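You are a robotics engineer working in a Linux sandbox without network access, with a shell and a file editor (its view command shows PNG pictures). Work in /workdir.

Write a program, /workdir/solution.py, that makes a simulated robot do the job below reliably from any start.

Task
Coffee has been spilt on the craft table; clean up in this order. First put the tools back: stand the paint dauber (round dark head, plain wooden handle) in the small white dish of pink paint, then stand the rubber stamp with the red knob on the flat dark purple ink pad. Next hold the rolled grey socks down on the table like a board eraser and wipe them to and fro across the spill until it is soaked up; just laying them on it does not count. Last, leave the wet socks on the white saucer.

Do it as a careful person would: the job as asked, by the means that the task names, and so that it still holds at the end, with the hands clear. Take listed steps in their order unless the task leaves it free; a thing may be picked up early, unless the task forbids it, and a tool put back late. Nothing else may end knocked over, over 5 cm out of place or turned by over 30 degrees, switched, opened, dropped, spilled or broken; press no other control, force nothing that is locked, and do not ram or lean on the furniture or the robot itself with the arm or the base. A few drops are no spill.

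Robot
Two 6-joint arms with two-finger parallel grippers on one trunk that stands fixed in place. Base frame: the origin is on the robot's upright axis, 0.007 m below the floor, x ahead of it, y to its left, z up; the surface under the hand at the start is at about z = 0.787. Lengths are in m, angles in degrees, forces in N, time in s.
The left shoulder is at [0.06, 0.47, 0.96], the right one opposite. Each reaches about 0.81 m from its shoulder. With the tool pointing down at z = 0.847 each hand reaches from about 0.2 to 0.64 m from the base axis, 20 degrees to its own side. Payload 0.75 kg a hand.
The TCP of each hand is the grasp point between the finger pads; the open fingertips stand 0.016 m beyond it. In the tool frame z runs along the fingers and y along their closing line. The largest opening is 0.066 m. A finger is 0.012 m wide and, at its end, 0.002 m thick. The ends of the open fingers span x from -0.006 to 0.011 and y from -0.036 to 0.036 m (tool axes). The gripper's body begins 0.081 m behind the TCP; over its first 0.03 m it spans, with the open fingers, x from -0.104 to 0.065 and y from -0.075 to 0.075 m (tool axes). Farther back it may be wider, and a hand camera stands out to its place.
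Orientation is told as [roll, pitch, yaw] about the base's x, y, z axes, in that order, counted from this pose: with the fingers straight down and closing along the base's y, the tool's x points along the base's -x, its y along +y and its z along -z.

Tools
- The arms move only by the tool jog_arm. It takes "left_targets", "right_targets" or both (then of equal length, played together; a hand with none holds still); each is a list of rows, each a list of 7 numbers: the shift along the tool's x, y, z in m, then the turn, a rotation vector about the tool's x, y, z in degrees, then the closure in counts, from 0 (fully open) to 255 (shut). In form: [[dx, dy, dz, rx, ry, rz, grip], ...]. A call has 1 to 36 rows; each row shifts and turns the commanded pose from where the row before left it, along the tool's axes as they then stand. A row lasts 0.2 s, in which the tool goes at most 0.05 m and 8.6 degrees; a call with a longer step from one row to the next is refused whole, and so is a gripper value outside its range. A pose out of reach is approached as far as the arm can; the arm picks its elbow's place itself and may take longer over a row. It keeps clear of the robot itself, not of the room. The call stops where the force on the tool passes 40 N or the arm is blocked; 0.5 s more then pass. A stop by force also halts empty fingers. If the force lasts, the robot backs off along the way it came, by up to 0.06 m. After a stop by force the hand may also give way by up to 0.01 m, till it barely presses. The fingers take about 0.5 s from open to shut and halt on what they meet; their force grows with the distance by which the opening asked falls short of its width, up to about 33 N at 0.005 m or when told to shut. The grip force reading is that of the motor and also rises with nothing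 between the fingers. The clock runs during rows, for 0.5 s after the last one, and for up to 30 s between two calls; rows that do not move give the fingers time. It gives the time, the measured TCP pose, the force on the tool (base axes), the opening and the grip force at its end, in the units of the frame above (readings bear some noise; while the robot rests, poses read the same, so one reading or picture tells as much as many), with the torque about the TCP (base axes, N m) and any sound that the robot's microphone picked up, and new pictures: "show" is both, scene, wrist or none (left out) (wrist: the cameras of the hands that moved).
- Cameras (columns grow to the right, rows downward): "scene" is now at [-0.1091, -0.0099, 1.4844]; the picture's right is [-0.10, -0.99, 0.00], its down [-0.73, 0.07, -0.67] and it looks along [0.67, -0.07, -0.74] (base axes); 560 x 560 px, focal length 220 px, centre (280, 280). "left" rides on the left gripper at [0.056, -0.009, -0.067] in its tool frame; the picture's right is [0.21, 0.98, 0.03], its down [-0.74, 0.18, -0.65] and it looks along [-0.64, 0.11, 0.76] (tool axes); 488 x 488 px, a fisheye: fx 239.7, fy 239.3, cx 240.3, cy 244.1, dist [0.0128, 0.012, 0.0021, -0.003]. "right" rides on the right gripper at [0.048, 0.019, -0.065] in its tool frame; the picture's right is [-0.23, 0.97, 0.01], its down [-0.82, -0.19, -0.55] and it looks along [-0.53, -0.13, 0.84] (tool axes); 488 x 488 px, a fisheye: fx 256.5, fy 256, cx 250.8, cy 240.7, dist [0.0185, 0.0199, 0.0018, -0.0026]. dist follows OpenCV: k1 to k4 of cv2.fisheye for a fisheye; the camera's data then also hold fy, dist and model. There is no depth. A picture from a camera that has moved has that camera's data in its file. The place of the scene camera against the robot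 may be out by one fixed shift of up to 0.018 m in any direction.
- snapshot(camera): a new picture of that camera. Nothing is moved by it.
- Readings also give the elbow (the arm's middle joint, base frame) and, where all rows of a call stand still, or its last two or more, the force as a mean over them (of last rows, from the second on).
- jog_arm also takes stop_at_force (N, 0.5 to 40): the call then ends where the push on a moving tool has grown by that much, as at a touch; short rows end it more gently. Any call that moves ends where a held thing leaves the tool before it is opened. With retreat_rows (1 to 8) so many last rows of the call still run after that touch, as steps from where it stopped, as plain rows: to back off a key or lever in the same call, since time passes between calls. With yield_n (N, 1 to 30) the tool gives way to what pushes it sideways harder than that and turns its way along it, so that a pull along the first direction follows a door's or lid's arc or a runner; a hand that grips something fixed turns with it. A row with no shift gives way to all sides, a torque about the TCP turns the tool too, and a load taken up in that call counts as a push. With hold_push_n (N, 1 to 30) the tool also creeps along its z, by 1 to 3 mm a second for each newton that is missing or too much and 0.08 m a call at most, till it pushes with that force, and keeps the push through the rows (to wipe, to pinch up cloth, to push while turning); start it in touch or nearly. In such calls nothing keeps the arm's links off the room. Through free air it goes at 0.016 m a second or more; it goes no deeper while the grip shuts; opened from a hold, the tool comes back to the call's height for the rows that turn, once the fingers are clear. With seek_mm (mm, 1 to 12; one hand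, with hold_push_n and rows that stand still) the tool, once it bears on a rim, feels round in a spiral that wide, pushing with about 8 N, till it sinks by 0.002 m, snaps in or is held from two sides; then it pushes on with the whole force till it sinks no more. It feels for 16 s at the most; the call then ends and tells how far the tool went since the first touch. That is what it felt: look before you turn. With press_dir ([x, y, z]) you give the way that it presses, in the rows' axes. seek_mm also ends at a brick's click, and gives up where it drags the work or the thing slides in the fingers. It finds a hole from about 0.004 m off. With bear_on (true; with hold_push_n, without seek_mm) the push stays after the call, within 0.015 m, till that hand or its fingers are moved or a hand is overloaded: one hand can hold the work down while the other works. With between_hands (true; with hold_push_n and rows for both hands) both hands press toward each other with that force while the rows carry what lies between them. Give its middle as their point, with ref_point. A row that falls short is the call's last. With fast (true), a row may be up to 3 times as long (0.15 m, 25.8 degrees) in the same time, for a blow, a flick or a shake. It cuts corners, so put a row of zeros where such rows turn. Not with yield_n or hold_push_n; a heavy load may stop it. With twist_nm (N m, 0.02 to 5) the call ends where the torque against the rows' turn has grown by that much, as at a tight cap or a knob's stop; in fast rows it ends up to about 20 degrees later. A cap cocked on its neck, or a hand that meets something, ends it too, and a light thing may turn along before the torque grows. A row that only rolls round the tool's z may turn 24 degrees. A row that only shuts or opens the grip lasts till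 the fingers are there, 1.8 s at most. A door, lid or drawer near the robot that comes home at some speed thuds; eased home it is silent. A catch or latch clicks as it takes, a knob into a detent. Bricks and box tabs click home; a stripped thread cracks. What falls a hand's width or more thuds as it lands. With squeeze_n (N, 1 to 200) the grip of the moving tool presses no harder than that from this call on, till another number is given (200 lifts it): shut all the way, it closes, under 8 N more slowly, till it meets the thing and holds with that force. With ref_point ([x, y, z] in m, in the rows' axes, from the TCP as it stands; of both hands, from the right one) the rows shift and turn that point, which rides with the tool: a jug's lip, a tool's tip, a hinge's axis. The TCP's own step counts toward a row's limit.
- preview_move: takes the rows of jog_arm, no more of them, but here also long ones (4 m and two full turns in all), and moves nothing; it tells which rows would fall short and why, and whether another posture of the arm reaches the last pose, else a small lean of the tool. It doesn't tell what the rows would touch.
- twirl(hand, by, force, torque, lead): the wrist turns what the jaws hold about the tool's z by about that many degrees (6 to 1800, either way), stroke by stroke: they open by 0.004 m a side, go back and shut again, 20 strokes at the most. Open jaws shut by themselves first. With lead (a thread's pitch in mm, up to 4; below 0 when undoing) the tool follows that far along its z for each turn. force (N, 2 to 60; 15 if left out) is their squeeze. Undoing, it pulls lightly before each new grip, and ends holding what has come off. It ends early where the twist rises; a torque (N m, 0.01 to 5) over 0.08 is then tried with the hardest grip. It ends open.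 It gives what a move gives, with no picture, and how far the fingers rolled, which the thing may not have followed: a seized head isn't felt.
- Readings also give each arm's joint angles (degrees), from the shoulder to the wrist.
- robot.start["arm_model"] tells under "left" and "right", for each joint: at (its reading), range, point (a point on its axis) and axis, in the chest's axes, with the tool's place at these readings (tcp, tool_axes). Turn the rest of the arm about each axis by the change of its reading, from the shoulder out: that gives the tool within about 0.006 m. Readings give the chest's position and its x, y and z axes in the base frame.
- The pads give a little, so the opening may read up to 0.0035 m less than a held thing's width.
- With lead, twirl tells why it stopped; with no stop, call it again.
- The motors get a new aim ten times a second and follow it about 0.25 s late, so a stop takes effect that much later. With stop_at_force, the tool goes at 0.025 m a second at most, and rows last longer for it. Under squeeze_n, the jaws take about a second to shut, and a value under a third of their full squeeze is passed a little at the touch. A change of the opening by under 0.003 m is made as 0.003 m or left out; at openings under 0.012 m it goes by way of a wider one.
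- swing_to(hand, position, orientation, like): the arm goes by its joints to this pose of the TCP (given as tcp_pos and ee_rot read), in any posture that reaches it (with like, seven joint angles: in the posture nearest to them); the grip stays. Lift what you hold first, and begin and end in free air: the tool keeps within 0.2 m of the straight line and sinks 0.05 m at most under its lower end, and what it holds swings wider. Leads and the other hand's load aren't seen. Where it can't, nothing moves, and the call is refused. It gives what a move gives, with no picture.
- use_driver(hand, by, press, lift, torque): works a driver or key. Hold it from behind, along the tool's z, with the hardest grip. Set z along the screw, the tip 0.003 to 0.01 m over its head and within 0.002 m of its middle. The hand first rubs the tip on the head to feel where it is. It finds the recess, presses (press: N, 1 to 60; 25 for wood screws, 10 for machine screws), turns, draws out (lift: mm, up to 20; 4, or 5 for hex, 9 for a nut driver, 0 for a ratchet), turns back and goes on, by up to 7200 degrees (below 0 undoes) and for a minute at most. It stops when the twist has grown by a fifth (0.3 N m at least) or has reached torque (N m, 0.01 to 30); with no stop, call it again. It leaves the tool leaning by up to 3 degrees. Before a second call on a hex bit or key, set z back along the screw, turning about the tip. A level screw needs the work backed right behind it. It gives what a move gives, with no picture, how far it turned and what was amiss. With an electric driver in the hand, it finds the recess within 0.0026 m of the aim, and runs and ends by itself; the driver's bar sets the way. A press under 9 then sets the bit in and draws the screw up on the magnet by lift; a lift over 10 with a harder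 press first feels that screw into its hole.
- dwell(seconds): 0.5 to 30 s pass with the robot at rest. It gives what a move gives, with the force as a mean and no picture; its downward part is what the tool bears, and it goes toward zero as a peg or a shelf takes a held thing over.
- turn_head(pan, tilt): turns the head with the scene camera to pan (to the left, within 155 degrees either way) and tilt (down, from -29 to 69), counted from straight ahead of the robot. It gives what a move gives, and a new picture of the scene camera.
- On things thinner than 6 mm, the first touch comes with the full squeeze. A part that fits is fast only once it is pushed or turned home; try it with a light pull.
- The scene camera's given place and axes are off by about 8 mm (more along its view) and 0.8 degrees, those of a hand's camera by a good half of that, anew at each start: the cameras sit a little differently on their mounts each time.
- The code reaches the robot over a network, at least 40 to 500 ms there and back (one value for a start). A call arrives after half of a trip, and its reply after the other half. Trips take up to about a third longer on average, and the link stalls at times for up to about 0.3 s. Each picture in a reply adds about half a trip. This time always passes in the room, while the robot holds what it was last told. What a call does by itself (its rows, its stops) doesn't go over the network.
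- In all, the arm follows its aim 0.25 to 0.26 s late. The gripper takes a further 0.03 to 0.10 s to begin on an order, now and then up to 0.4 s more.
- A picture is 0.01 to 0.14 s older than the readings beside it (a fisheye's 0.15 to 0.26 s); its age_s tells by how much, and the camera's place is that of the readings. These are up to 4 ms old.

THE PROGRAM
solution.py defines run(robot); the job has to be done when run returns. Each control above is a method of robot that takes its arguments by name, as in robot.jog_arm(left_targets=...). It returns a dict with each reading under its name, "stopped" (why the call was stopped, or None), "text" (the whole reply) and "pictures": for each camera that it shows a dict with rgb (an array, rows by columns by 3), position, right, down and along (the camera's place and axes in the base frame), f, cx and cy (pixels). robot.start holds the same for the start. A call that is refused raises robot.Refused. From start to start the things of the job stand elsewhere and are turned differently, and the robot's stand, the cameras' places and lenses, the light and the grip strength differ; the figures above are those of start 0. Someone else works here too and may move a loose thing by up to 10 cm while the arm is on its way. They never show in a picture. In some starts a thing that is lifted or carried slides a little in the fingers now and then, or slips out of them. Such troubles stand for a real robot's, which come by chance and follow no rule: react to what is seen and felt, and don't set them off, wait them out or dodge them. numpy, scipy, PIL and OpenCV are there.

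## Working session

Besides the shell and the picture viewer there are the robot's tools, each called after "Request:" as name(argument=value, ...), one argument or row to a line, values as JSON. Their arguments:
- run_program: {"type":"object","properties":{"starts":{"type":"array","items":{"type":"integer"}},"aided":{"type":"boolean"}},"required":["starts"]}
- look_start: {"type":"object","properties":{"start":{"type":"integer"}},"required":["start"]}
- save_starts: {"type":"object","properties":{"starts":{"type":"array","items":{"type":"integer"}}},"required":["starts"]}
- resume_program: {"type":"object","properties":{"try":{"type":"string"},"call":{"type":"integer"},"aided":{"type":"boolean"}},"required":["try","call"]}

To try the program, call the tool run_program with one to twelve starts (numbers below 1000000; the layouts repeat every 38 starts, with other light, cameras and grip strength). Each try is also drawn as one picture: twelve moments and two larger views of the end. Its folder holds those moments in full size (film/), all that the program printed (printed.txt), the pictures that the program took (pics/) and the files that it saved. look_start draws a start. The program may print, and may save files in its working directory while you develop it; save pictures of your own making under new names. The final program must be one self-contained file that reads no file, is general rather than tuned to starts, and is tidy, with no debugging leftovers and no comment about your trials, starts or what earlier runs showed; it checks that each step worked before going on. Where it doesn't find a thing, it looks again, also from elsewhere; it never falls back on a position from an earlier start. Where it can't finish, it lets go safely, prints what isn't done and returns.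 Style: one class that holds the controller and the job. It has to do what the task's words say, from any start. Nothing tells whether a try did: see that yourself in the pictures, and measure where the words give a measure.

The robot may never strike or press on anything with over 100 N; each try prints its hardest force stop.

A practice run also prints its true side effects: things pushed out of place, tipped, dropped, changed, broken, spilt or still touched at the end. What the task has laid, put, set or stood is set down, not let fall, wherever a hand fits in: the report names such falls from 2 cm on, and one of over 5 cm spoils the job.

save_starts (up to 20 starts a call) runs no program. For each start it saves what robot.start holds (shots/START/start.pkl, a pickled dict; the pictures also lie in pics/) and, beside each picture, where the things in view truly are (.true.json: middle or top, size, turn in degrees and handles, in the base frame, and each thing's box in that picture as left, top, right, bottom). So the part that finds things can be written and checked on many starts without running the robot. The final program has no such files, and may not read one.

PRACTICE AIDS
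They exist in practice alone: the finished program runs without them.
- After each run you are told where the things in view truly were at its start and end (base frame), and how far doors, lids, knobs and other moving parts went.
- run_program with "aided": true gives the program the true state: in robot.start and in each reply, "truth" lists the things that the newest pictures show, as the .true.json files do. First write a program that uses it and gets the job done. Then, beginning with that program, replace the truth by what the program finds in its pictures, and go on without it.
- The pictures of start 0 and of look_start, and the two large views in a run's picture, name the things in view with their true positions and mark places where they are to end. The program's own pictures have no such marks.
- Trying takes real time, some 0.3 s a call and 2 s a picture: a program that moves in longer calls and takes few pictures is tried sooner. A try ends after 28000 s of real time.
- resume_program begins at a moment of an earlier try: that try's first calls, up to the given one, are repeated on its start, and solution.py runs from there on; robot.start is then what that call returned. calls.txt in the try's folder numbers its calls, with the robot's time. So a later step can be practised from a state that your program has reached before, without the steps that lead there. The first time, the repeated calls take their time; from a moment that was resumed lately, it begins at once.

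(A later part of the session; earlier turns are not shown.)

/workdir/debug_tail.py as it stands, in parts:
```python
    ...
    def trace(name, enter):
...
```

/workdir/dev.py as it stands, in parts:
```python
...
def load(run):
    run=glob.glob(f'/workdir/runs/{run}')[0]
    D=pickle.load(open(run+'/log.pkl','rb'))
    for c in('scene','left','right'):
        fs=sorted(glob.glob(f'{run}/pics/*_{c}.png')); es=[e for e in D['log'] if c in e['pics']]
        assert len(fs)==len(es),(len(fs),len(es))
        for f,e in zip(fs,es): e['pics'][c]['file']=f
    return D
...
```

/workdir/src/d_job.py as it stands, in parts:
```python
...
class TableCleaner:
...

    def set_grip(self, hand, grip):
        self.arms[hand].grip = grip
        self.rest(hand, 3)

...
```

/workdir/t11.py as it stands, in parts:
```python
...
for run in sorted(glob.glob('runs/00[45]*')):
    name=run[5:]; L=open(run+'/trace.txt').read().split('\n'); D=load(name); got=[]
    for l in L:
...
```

Request:
run_program(
  starts=[0,3,5],
  aided=true,
)

```text
start 0: the program ran to its end; ended at 153 s after 40 calls; force stops 0; side effects: dauber tipped; picture: runs/007_start0/film.png
truly, at the start (base frame, m): paint dauber middle [0.634, -0.067, 0.829], turned -115.0 degrees; dish of pink paint middle [0.568, 0.022, 0.799], turned 50.0 degrees; rubber stamp middle [0.571, -0.149, 0.823], turned 28.0 degrees; ink pad middle [0.518, 0.17, 0.795], turned 106.0 degrees; rolled socks middle [0.417, -0.185, 0.812], turned 110.0 degrees; saucer middle [0.358, 0.209, 0.796], turned -167.0 degrees; ticket in a laminating pouch middle [0.599, 0.216, 0.787], turned -178.0 degrees; badge blank with its print middle [0.555, 0.333, 0.789], turned 98.0 degrees; label maker q key middle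 [0.555, -0.322, 0.826], slid to -0.0 (shut 0.0, open 0.003); label maker a key middle [0.546, -0.343, 0.826], slid to -0.0 (shut 0.0, open 0.003); label maker z key middle [0.538, -0.364, 0.826], slid to -0.0 (shut 0.0, open 0.003); label maker power switch middle [0.592, -0.293, 0.829], slid to 0.0 (shut 0.0, open 0.014); label maker w key middle [0.568, -0.335, 0.826], slid to -0.0 (shut 0.0, open 0.003); label maker s key middle [0.559, -0.356, 0.826], slid to -0.0 (shut 0.0, open 0.003); label maker x key middle [0.551, -0.377, 0.826], slid to -0.0 (shut 0.0, open 0.003); label maker e key middle [0.58, -0.347, 0.826], slid to -0.0 (shut 0.0, open 0.003)
truly, at the end (base frame, m): paint dauber middle [0.337, -0.001, 0.807], turned 21.0 degrees; dish of pink paint middle [0.568, 0.022, 0.799], turned 50.0 degrees; rubber stamp middle [0.571, -0.149, 0.823], turned 28.0 degrees; ink pad middle [0.518, 0.17, 0.795], turned 106.0 degrees; rolled socks middle [0.417, -0.185, 0.812], turned 110.0 degrees; saucer middle [0.358, 0.209, 0.796], turned -167.0 degrees; plywood door sign middle [0.4, 0.64, 0.793], turned -88.0 degrees; label maker z key middle [0.538, -0.364, 0.826], slid to -0.0 (shut 0.0, open 0.003); label maker x key middle [0.551, -0.377, 0.826], slid to -0.0 (shut 0.0, open 0.003); label maker c key middle [0.563, -0.39, 0.826], slid to -0.0 (shut 0.0, open 0.003); label maker a key middle [0.546, -0.343, 0.826], slid to -0.0 (shut 0.0, open 0.003); label maker v key middle [0.576, -0.403, 0.826], slid to -0.0 (shut 0.0, open 0.003); label maker s key middle [0.559, -0.356, 0.826], slid to -0.0 (shut 0.0, open 0.003); label maker d key middle [0.572, -0.369, 0.826], slid to -0.0 (shut 0.0, open 0.003); label maker b key middle [0.589, -0.415, 0.826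], slid to -0.0 (shut 0.0, open 0.003); label maker q key middle [0.555, -0.322, 0.826], slid to -0.0 (shut 0.0, open 0.003)
truly, parts that move: label maker q key slides from 0 (shut) to 3 (open) mm: -0 at the start, -0 to -0 on the way, -0 at the end; label maker a key slides from 0 (shut) to 3 (open) mm: -0 at the start, -0 to -0 on the way, -0 at the end; label maker z key slides from 0 (shut) to 3 (open) mm: -0 at the start, -0 to -0 on the way, -0 at the end; label maker power switch slides from 0 (shut) to 14 (open) mm: 0 at the start, 0 to 0 on the way, 0 at the end; label maker w key slides from 0 (shut) to 3 (open) mm: -0 at the start, -0 to -0 on the way, -0 at the end; label maker s key slides from 0 (shut) to 3 (open) mm: -0 at the start, -0 to -0 on the way, -0 at the end; label maker x key slides from 0 (shut) to 3 (open) mm: -0 at the start, -0 to -0 on the way, -0 at the end; label maker e key slides from 0 (shut) to 3 (open) mm: -0 at the start, -0 to -0 on the way, -0 at the end
dauber: it slipped out of the fingers
dauber: the hand's camera does not show the dauber where it was expected
dauber: the hand's camera does not show the dauber where it was expected
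dauber: the dauber was not found
dauber: the dauber was not found
Not done: the dauber not on the dish; the stamp not on the pad; the socks not on the saucer; the coffee not soaked up

start 3: the program ran to its end; ended at 429 s after 142 calls; force stops 0; side effects: none; picture: runs/007_start3/film.png
truly, at the start (base frame, m): paint dauber middle [0.455, -0.052, 0.824], turned -149.0 degrees; dish of pink paint middle [0.535, -0.052, 0.793], turned 69.0 degrees; rubber stamp middle [0.488, -0.193, 0.817], turned -71.0 degrees; ink pad middle [0.466, 0.09, 0.789], turned 75.0 degrees; rolled socks middle [0.311, -0.481, 0.806], turned 144.0 degrees; saucer middle [0.323, 0.069, 0.792], turned 77.0 degrees; label maker q key middle [0.474, -0.4, 0.82], slid to -0.0 (shut 0.0, open 0.003); label maker a key middle [0.459, -0.418, 0.82], slid to -0.0 (shut 0.0, open 0.003); label maker z key middle [0.444, -0.435, 0.82], slid to -0.0 (shut 0.0, open 0.003); label maker w key middle [0.482, -0.417, 0.82], slid to -0.0 (shut 0.0, open 0.003); label maker s key middle [0.467, -0.434, 0.82], slid to -0.0 (shut 0.0, open 0.003); label maker power switch middle [0.518, -0.385, 0.823], slid to 0.0 (shut 0.0, open 0.014); ticket in a laminating pouch middle [0.573, 0.123, 0.782], turned 175.0 degrees; label maker e key middle [0.489, -0.433, 0.82], slid to -0.0 (shut 0.0, open 0.003); label maker clear button middle [0.437, -0.475, 0.82], slid to -0.0 (shut 0.0, open 0.003); label maker d key middle [0.475, -0.45, 0.82], slid to -0.0 (shut 0.0, open 0.003)
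truly, at the end (base frame, m): paint dauber middle [0.535, -0.055, 0.829], turned 163.0 degrees; dish of pink paint middle [0.535, -0.052, 0.793], turned 69.0 degrees; rubber stamp middle [0.473, 0.094, 0.832], turned 173.0 degrees; ink pad middle [0.467, 0.091, 0.789], turned 75.0 degrees; rolled socks middle [0.311, -0.481, 0.806], turned 144.0 degrees; saucer middle [0.323, 0.069, 0.792], turned 77.0 degrees; label maker clear button middle [0.437, -0.475, 0.82], slid to -0.0 (shut 0.0, open 0.003); label maker z key middle [0.444, -0.435, 0.82], slid to -0.0 (shut 0.0, open 0.003); label maker x key middle [0.452, -0.451, 0.82], slid to -0.0 (shut 0.0, open 0.003); label maker c key middle [0.46, -0.467, 0.82], slid to -0.0 (shut 0.0, open 0.003); label maker a key middle [0.459, -0.418, 0.82], slid to -0.0 (shut 0.0, open 0.003); label maker v key middle [0.468, -0.484, 0.82], slid to -0.0 (shut 0.0, open 0.003); label maker s key middle [0.467, -0.434, 0.82], slid to -0.0 (shut 0.0, open 0.003); label maker d key middle [0.475, -0.45, 0.82], slid to -0.0 (shut 0.0, open 0.003); label maker b key middle [0.476, -0.5, 0.82], slid to -0.0 (shut 0.0, open 0.003); label maker f key middle [0.483, -0.466, 0.82], slid to -0.0 (shut 0.0, open 0.003)
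truly, parts that move: label maker q key slides from 0 (shut) to 3 (open) mm: -0 at the start, -0 to -0 on the way, -0 at the end; label maker a key slides from 0 (shut) to 3 (open) mm: -0 at the start, -0 to -0 on the way, -0 at the end; label maker z key slides from 0 (shut) to 3 (open) mm: -0 at the start, -0 to -0 on the way, -0 at the end; label maker w key slides from 0 (shut) to 3 (open) mm: -0 at the start, -0 to -0 on the way, -0 at the end; label maker s key slides from 0 (shut) to 3 (open) mm: -0 at the start, -0 to -0 on the way, -0 at the end; label maker power switch slides from 0 (shut) to 14 (open) mm: 0 at the start, 0 to 0 on the way, 0 at the end; label maker e key slides from 0 (shut) to 3 (open) mm: -0 at the start, -0 to -0 on the way, -0 at the end; label maker clear button slides from 0 (shut) to 3 (open) mm: -0 at the start, -0 to -0 on the way, -0 at the end
dauber: it slipped out of the fingers
dauber: the dauber is no longer where it was
dauber: the dauber is no longer where it was
stamp: it slipped out of the fingers
stamp: the stamp lies differently than was thought
tools done

start 5: the program ran to its end; ended at 242 s after 82 calls; force stops 4, the hardest at 48 N; side effects: dauber tipped; picture: runs/007_start5/film.png
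truly, at the start (base frame, m): paint dauber middle [0.526, -0.336, 0.818], turned 35.0 degrees; dish of pink paint middle [0.527, -0.067, 0.788], turned -83.0 degrees; rubber stamp middle [0.47, -0.225, 0.812], turned -1.0 degrees; ink pad middle [0.449, 0.057, 0.783], turned 72.0 degrees; rolled socks middle [0.297, -0.283, 0.801], turned 13.0 degrees; saucer middle [0.342, 0.168, 0.786], turned -22.0 degrees; label maker z key middle [0.506, -0.48, 0.815], slid to -0.0 (shut 0.0, open 0.003); label maker a key middle [0.522, -0.464, 0.815], slid to -0.0 (shut 0.0, open 0.003); label maker q key middle [0.538, -0.448, 0.815], slid to -0.0 (shut 0.0, open 0.003); label maker x key middle [0.512, -0.496, 0.815], slid to -0.0 (shut 0.0, open 0.003); label maker s key middle [0.529, -0.48, 0.815], slid to -0.0 (shut 0.0, open 0.003); label maker clear button middle [0.496, -0.519, 0.815], slid to -0.0 (shut 0.0, open 0.003); label maker w key middle [0.545, -0.464, 0.815], slid to -0.0 (shut 0.0, open 0.003); label maker c key middle [0.519, -0.513, 0.815], slid to -0.0 (shut 0.0, open 0.003); label maker d key middle [0.535, -0.497, 0.815], slid to -0.0 (shut 0.0, open 0.003); label maker e key middle [0.551, -0.481, 0.815], slid to -0.0 (shut 0.0, open 0.003)
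truly, at the end (base frame, m): paint dauber middle [0.549, -0.395, 0.792], turned -115.0 degrees; dish of pink paint middle [0.527, -0.067, 0.788], turned -83.0 degrees; rubber stamp middle [0.47, -0.225, 0.812], turned -1.0 degrees; ink pad middle [0.449, 0.057, 0.783], turned 72.0 degrees; rolled socks middle [0.297, -0.283, 0.801], turned 13.0 degrees; saucer middle [0.342, 0.168, 0.786], turned -22.0 degrees; plywood door sign middle [0.404, 0.534, 0.782], turned -93.0 degrees; label maker clear button middle [0.496, -0.519, 0.815], slid to -0.0 (shut 0.0, open 0.003); label maker z key middle [0.506, -0.479, 0.815], slid to -0.0 (shut 0.0, open 0.003); label maker x key middle [0.513, -0.496, 0.815], slid to -0.0 (shut 0.0, open 0.003); label maker a key middle [0.523, -0.463, 0.815], slid to -0.0 (shut 0.0, open 0.003); label maker c key middle [0.519, -0.513, 0.815], slid to -0.0 (shut 0.0, open 0.003); label maker s key middle [0.529, -0.48, 0.815], slid to -0.0 (shut 0.0, open 0.003); label maker v key middle [0.526, -0.53, 0.815], slid to -0.0 (shut 0.0, open 0.003); label maker d key middle [0.536, -0.497, 0.815], slid to -0.0 (shut 0.0, open 0.003); label maker q key middle [0.539, -0.447, 0.815], slid to -0.0 (shut 0.0, open 0.003)
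truly, parts that move: label maker z key slides from 0 (shut) to 3 (open) mm: -0 at the start, -0 to -0 on the way, -0 at the end; label maker a key slides from 0 (shut) to 3 (open) mm: -0 at the start, -0 to -0 on the way, -0 at the end; label maker q key slides from 0 (shut) to 3 (open) mm: -0 at the start, -0 to -0 on the way, -0 at the end; label maker x key slides from 0 (shut) to 3 (open) mm: -0 at the start, -0 to -0 on the way, -0 at the end; label maker s key slides from 0 (shut) to 3 (open) mm: -0 at the start, -0 to -0 on the way, -0 at the end; label maker clear button slides from 0 (shut) to 3 (open) mm: -0 at the start, -0 to -0 on the way, -0 at the end; label maker w key slides from 0 (shut) to 3 (open) mm: -0 at the start, -0 to -0 on the way, -0 at the end; label maker c key slides from 0 (shut) to 3 (open) mm: -0 at the start, -0 to -0 on the way, -0 at the end
dauber: it slipped out of the fingers
dauber: it slipped out of the fingers
dauber: the dauber lies differently than was thought
dauber: it slipped out of the fingers
dauber: the dauber lies differently than was thought
dauber: stopped in row 5 (right hand): the force on the tool passed its limit at 48 N (the readings are from after the stop); the commanded pose is now the measured one
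dauber: stopped in row 6 (right hand): the force on the tool passed its limit at 40 N (the readings are from after the stop); the commanded pose is now the measured one
dauber: stopped in row 6 (right hand): the force on the tool passed its limit at 42 N (the readings are from after the stop); the commanded pose is now the measured one
dauber: stopped in row 6 (right hand): the force on the tool passed its limit at 46 N (the readings are from after the stop); the commanded pose is now the measured one
Not done: the dauber not on the dish; the stamp not on the pad; the socks not on the saucer; the coffee not soaked up
```

```bash
cd /workdir && cat > tr.py <<'E'
import sys,re,pickle,glob
# tr.py run from to [name]: compact trace with the true pose of a thing
run=glob.glob('/workdir/runs/'+sys.argv[1])[0]; a,b=int(sys.argv[2]),int(sys.argv[3]); D=pickle.load(open(run+'/log.pkl','rb'))
TN={'d':'paint dauber','s':'rubber stamp','k':'rolled socks'}; n=TN.get(sys.argv[4]) if len(sys.argv)>4 else None; brief=len(sys.argv)>5
i=0; last=None
for l in open(run+'/trace.txt'):
    m=re.search(r'(?:#|!! )(\d+)',l); i=int(m[1]) if m else i
    if not a<=i<=b or re.match(r' {3,}xx',l) or 'set_grip' in l or '1.05' in l or l.strip().startswith('wet') and n!=TN['k']: continue
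    l=re.sub(r'play \[.*?\] bias \[.*?\] |RuntimeError|\(the readings.*| truetilt \d+','',l.strip()); l=re.sub(r'(\d\d+|[1-9])\.\d{3}',r'\1',l); l=re.sub(r' +',' ',l).replace('[ ','[').replace('0.','.').replace(':there',':')
    ch=''
    if n and n in D['log'][i]['truth']:
        t=D['log'][i]['truth'][n]; cur=f" T{t['centre']} {t['tilt']}".replace('0.','.').replace(',','')
        if cur!=last: ch=last=cur
    if brief and ' miss ' in l and not ch: continue
    print(l[:150]+ch)
E
python3 tr.py 007_start0 18 33 d; echo; python3 tr.py 007_start5 19 62 d b
```

```text
#18 l to [.172 .035 .925 -4 35. ] miss [.7 1. 1.1] F7 op .0661 T[.337 -.001 .807] 90
#18 scene dau:hidden sta:.85 soc:.93 dis:.98 pad:.98 sau:.99
xx pick ("the hand's camera does not show the dauber where it was expected")
#18 t62.0 > survey
#20 scene dau:moved.94 sta:.88 soc:.93 dis:.97 pad:.99 sau:.99
<dauber [.26 .178 .779] m.94 v1.00 lean 0 yaw 2 err [-77. 179. -4.]>
#20 t69.0 > pick dauber
#20 plan_pick = (left [.203 .171 .845 4 3. ])
#21 l to [.171 .169 .925 4 3. ] miss [.8 .9 -.9] F7 op .0661
#21 scene dau:hidden sta:.90 soc:.93 dis:.97 pad:.98 sau:hidden
xx pick ("the hand's camera does not show the dauber where it was expected")
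#21 t75.4 > survey
#23 scene dau:.98 sta:.90 soc:.93 dis:.97 pad:.99 sau:.99
#23 t81.3 > search_with_hands dauber
#24 l to [.246 .195 .94 -55 8. ] miss [1.2 .7 -.1] F7 op .0661
#25 l to [.317 .165 .94 -49 8. ] miss [.1 -1.8 -.9] F15 op .0661
#26 l to [.313 .311 .94 -32 8. ] miss [-1.2 -1.4 3.2] F14 op .0661
#27 l to [.32 .017 .94 -60 8. ] miss [2. 1.9 -5.4] F21 op .0661
#28 l to [.504 .161 .94 -34 8. ] miss [-.4 -2. -1.1] F25 op .0661
#29 l to [.31 .451 .94 -4 8. ] miss [.5 -1.5 3.3] F13 op .0661
#30 l to [.501 .307 .94 -20 8. ] miss [-.5 2.8 -3.7] F19 op .0661
#31 t117.5 > pick dauber
xx pick LookupError('the dauber was not found')
#31 t117.5 > survey
#32 scene dau:.99 sta:.90 soc:.93 dis:.97 pad:.97 sau:.99
#32 t117.5 > search_with_hands dauber
#33 l to [.245 .197 .94 -55 8. ] miss [-1.3 -.9 -.2] F7 op .0661

#19 r to [.545 -.19 .94 30 8. ] miss [-.8 -1.6 -.9] F25 op .0659 T[.571 -.202 .792] 102
#20 t6.9 > pick dauber
#20 plan_pick = (right [.572 -.22 .79 87 4. ])
#21 scene dau:hidden sta:.91 soc:.92 dis:.99 pad:.98 sau:.99
#21 sight = <dauber [.58 -.159 .804] m.88 v1.00 lean 105 yaw 85 err [9. 43. 48.]>
#22 sight_again = <dauber [.579 -.16 .805] m.88 v1.00 lean 105 yaw 86 err [8. 42. 49.]>
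#23 sight_again = <dauber [.58 -.157 .806] m.76 v1.00 lean 107 yaw 85 err [9. 45. 5.]>
#24 sight_again = <dauber [.58 -.158 .805] m.73 v1.00 lean 106 yaw 85 err [9. 44. 49.]>
#25 sight_again = <dauber [.58 -.158 .806] m.76 v1.00 lean 106 yaw 85 err [9. 44. 5.]>
#26 t79.2 > deliver T[.57 -.199 .792] 101
#26 t79.2 > put_by
#27 r to [.572 -.219 .822 84.75 4. ] miss [-8.2 3.7 -11.9] F13 op .0144 T[.562 -.196 .806] 101
!! 28 jog_arm stopped in row 8 (right hand): the held thing left the tool; the commanded pose is now the measured one [] T[.579 -.257 .792] 102
#28 t83.7 > let_go
xx deliver ('it slipped out of the fingers')
#29 t85.3 > survey
#31 scene dau:hidden sta:.89 soc:.92 dis:.99 pad:.97 sau:.99
#31 t89.8 > pick dauber
#31 plan_pick = (right [.568 -.31 .839 63 3. ])
#32 scene dau:hidden sta:.92 soc:.93 dis:.99 pad:.99 sau:.99
xx pick ('the dauber lies differently than was thought')
#32 t95.2 > survey
#34 scene dau:hidden sta:.89 soc:.93 dis:.99 pad:.99 sau:.99
#34 t101.0 > pick dauber
#34 plan_pick = (right [.583 -.275 .793 74 15. ])
#35 scene dau:hidden sta:.89 soc:.92 dis:.99 pad:.98 sau:.99
#35 sight = <dauber [.594 -.216 .806] m.84 v1.00 lean 104 yaw 75 err [15. 41. 5.]>
#36 sight_again = <dauber [.594 -.215 .803] m.85 v1.00 lean 103 yaw 75 err [15. 42. 47.]>
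#37 sight_again = <dauber [.594 -.216 .804] m.84 v1.00 lean 105 yaw 75 err [15. 41. 48.]>
#38 t115.2 > deliver T[.582 -.256 .793] 101
#38 t115.2 > put_by
#39 r to [.58 -.275 .82 74 15. ] miss [. 1.3 -3.8] F10 op .0137 T[.583 -.255 .814] 101
#40 r to [.534 -.314 .821 -55 15. ] miss [3.5 1.2 2.6] F15 op .0137 T[.55 -.329 .824] 103
#40 scene sta:.91 soc:.93 dis:1.00 pad:.98 sau:.99
#40 t123.2 > lower_to_touch right [.534 -.314 .799 -55 15. ]
#41 r to [.534 -.314 .813 -55 15. ] miss [-2.4 -1.3 -. ] F7 op .0137 T[.544 -.331 .813] 103
#42 r to [.534 -.314 .809 -55 15. ] miss [-2.7 -.6 -2. ] F8 op .0137 T[.544 -.33 .807] 103
#43 r to [.534 -.314 .805 -55 15. ] miss [-2.3 -.4 -1.7] F7 op .0137 T[.544 -.33 .803] 103
#44 r to [.534 -.314 .801 -55 15. ] miss [-2.6 -.6 -1.9] F10 op .0137 T[.544 -.33 .799] 103
#45 r to [.534 -.314 .797 -55 15. ] miss [-1.7 . -1.3] F9 op .0137 T[.544 -.33 .796] 103
#46 r to [.534 -.314 .793 -55 15. ] miss [-1.2 -.2 .9] F12 op .0137 T[.545 -.33 .794] 103
#47 r to [.534 -.314 .789 -55 15. ] miss [.1 . 4.8] F14 op .0137 T[.546 -.329 .794] 103
#48 t132.0 > let_go
#50 r to [.522 -.306 .865 -55 15. ] miss [.9 -.3 -.3] F8 op .0659 T[.549 -.333 .795] 90
#50 t135.8 > survey
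#52 scene dau:hidden sta:.87 soc:.93 dis:.99 pad:.99 sau:.99
#52 t139.8 > pick dauber
#52 plan_pick = (right [.531 -.308 .788 124 -35. ])
#53 scene dau:hidden sta:hidden soc:.93 dis:.99 pad:.99 sau:.99
#53 sight = <dauber [.572 -.364 .788] m.82 v1.00 lean 93 yaw -53 err [23. -31. 2.]>
#54 sight_again = <dauber [.569 -.365 .79 ] m.83 v1.00 lean 93 yaw -54 err [2. -32. 22.]>
#55 sight_again = <dauber [.568 -.366 .792] m.75 v1.00 lean 95 yaw -55 err [19. -33. 24.]>
#56 t157.3 > deliver T[.552 -.331 .796] 90
#56 t157.3 > put_by
!! 57 jog_arm stopped in row 4 (right hand): the held thing left the tool; the commanded pose is now the measured one [] T[.549 -.395 .792] 102
#57 t159.8 > let_go
xx deliver ('it slipped out of the fingers')
#58 t161.4 > survey
#60 scene dau:hidden sta:.87 soc:.93 dis:.99 pad:.98 sau:.99
#60 t168.6 > pick dauber
#60 plan_pick = (right [.532 -.31 .821 -54 4. ])
#61 scene dau:hidden sta:.88 soc:.92 dis:.99 pad:.99 sau:.99
xx pick ('the dauber lies differently than was thought')
#61 t174.0 > survey
```

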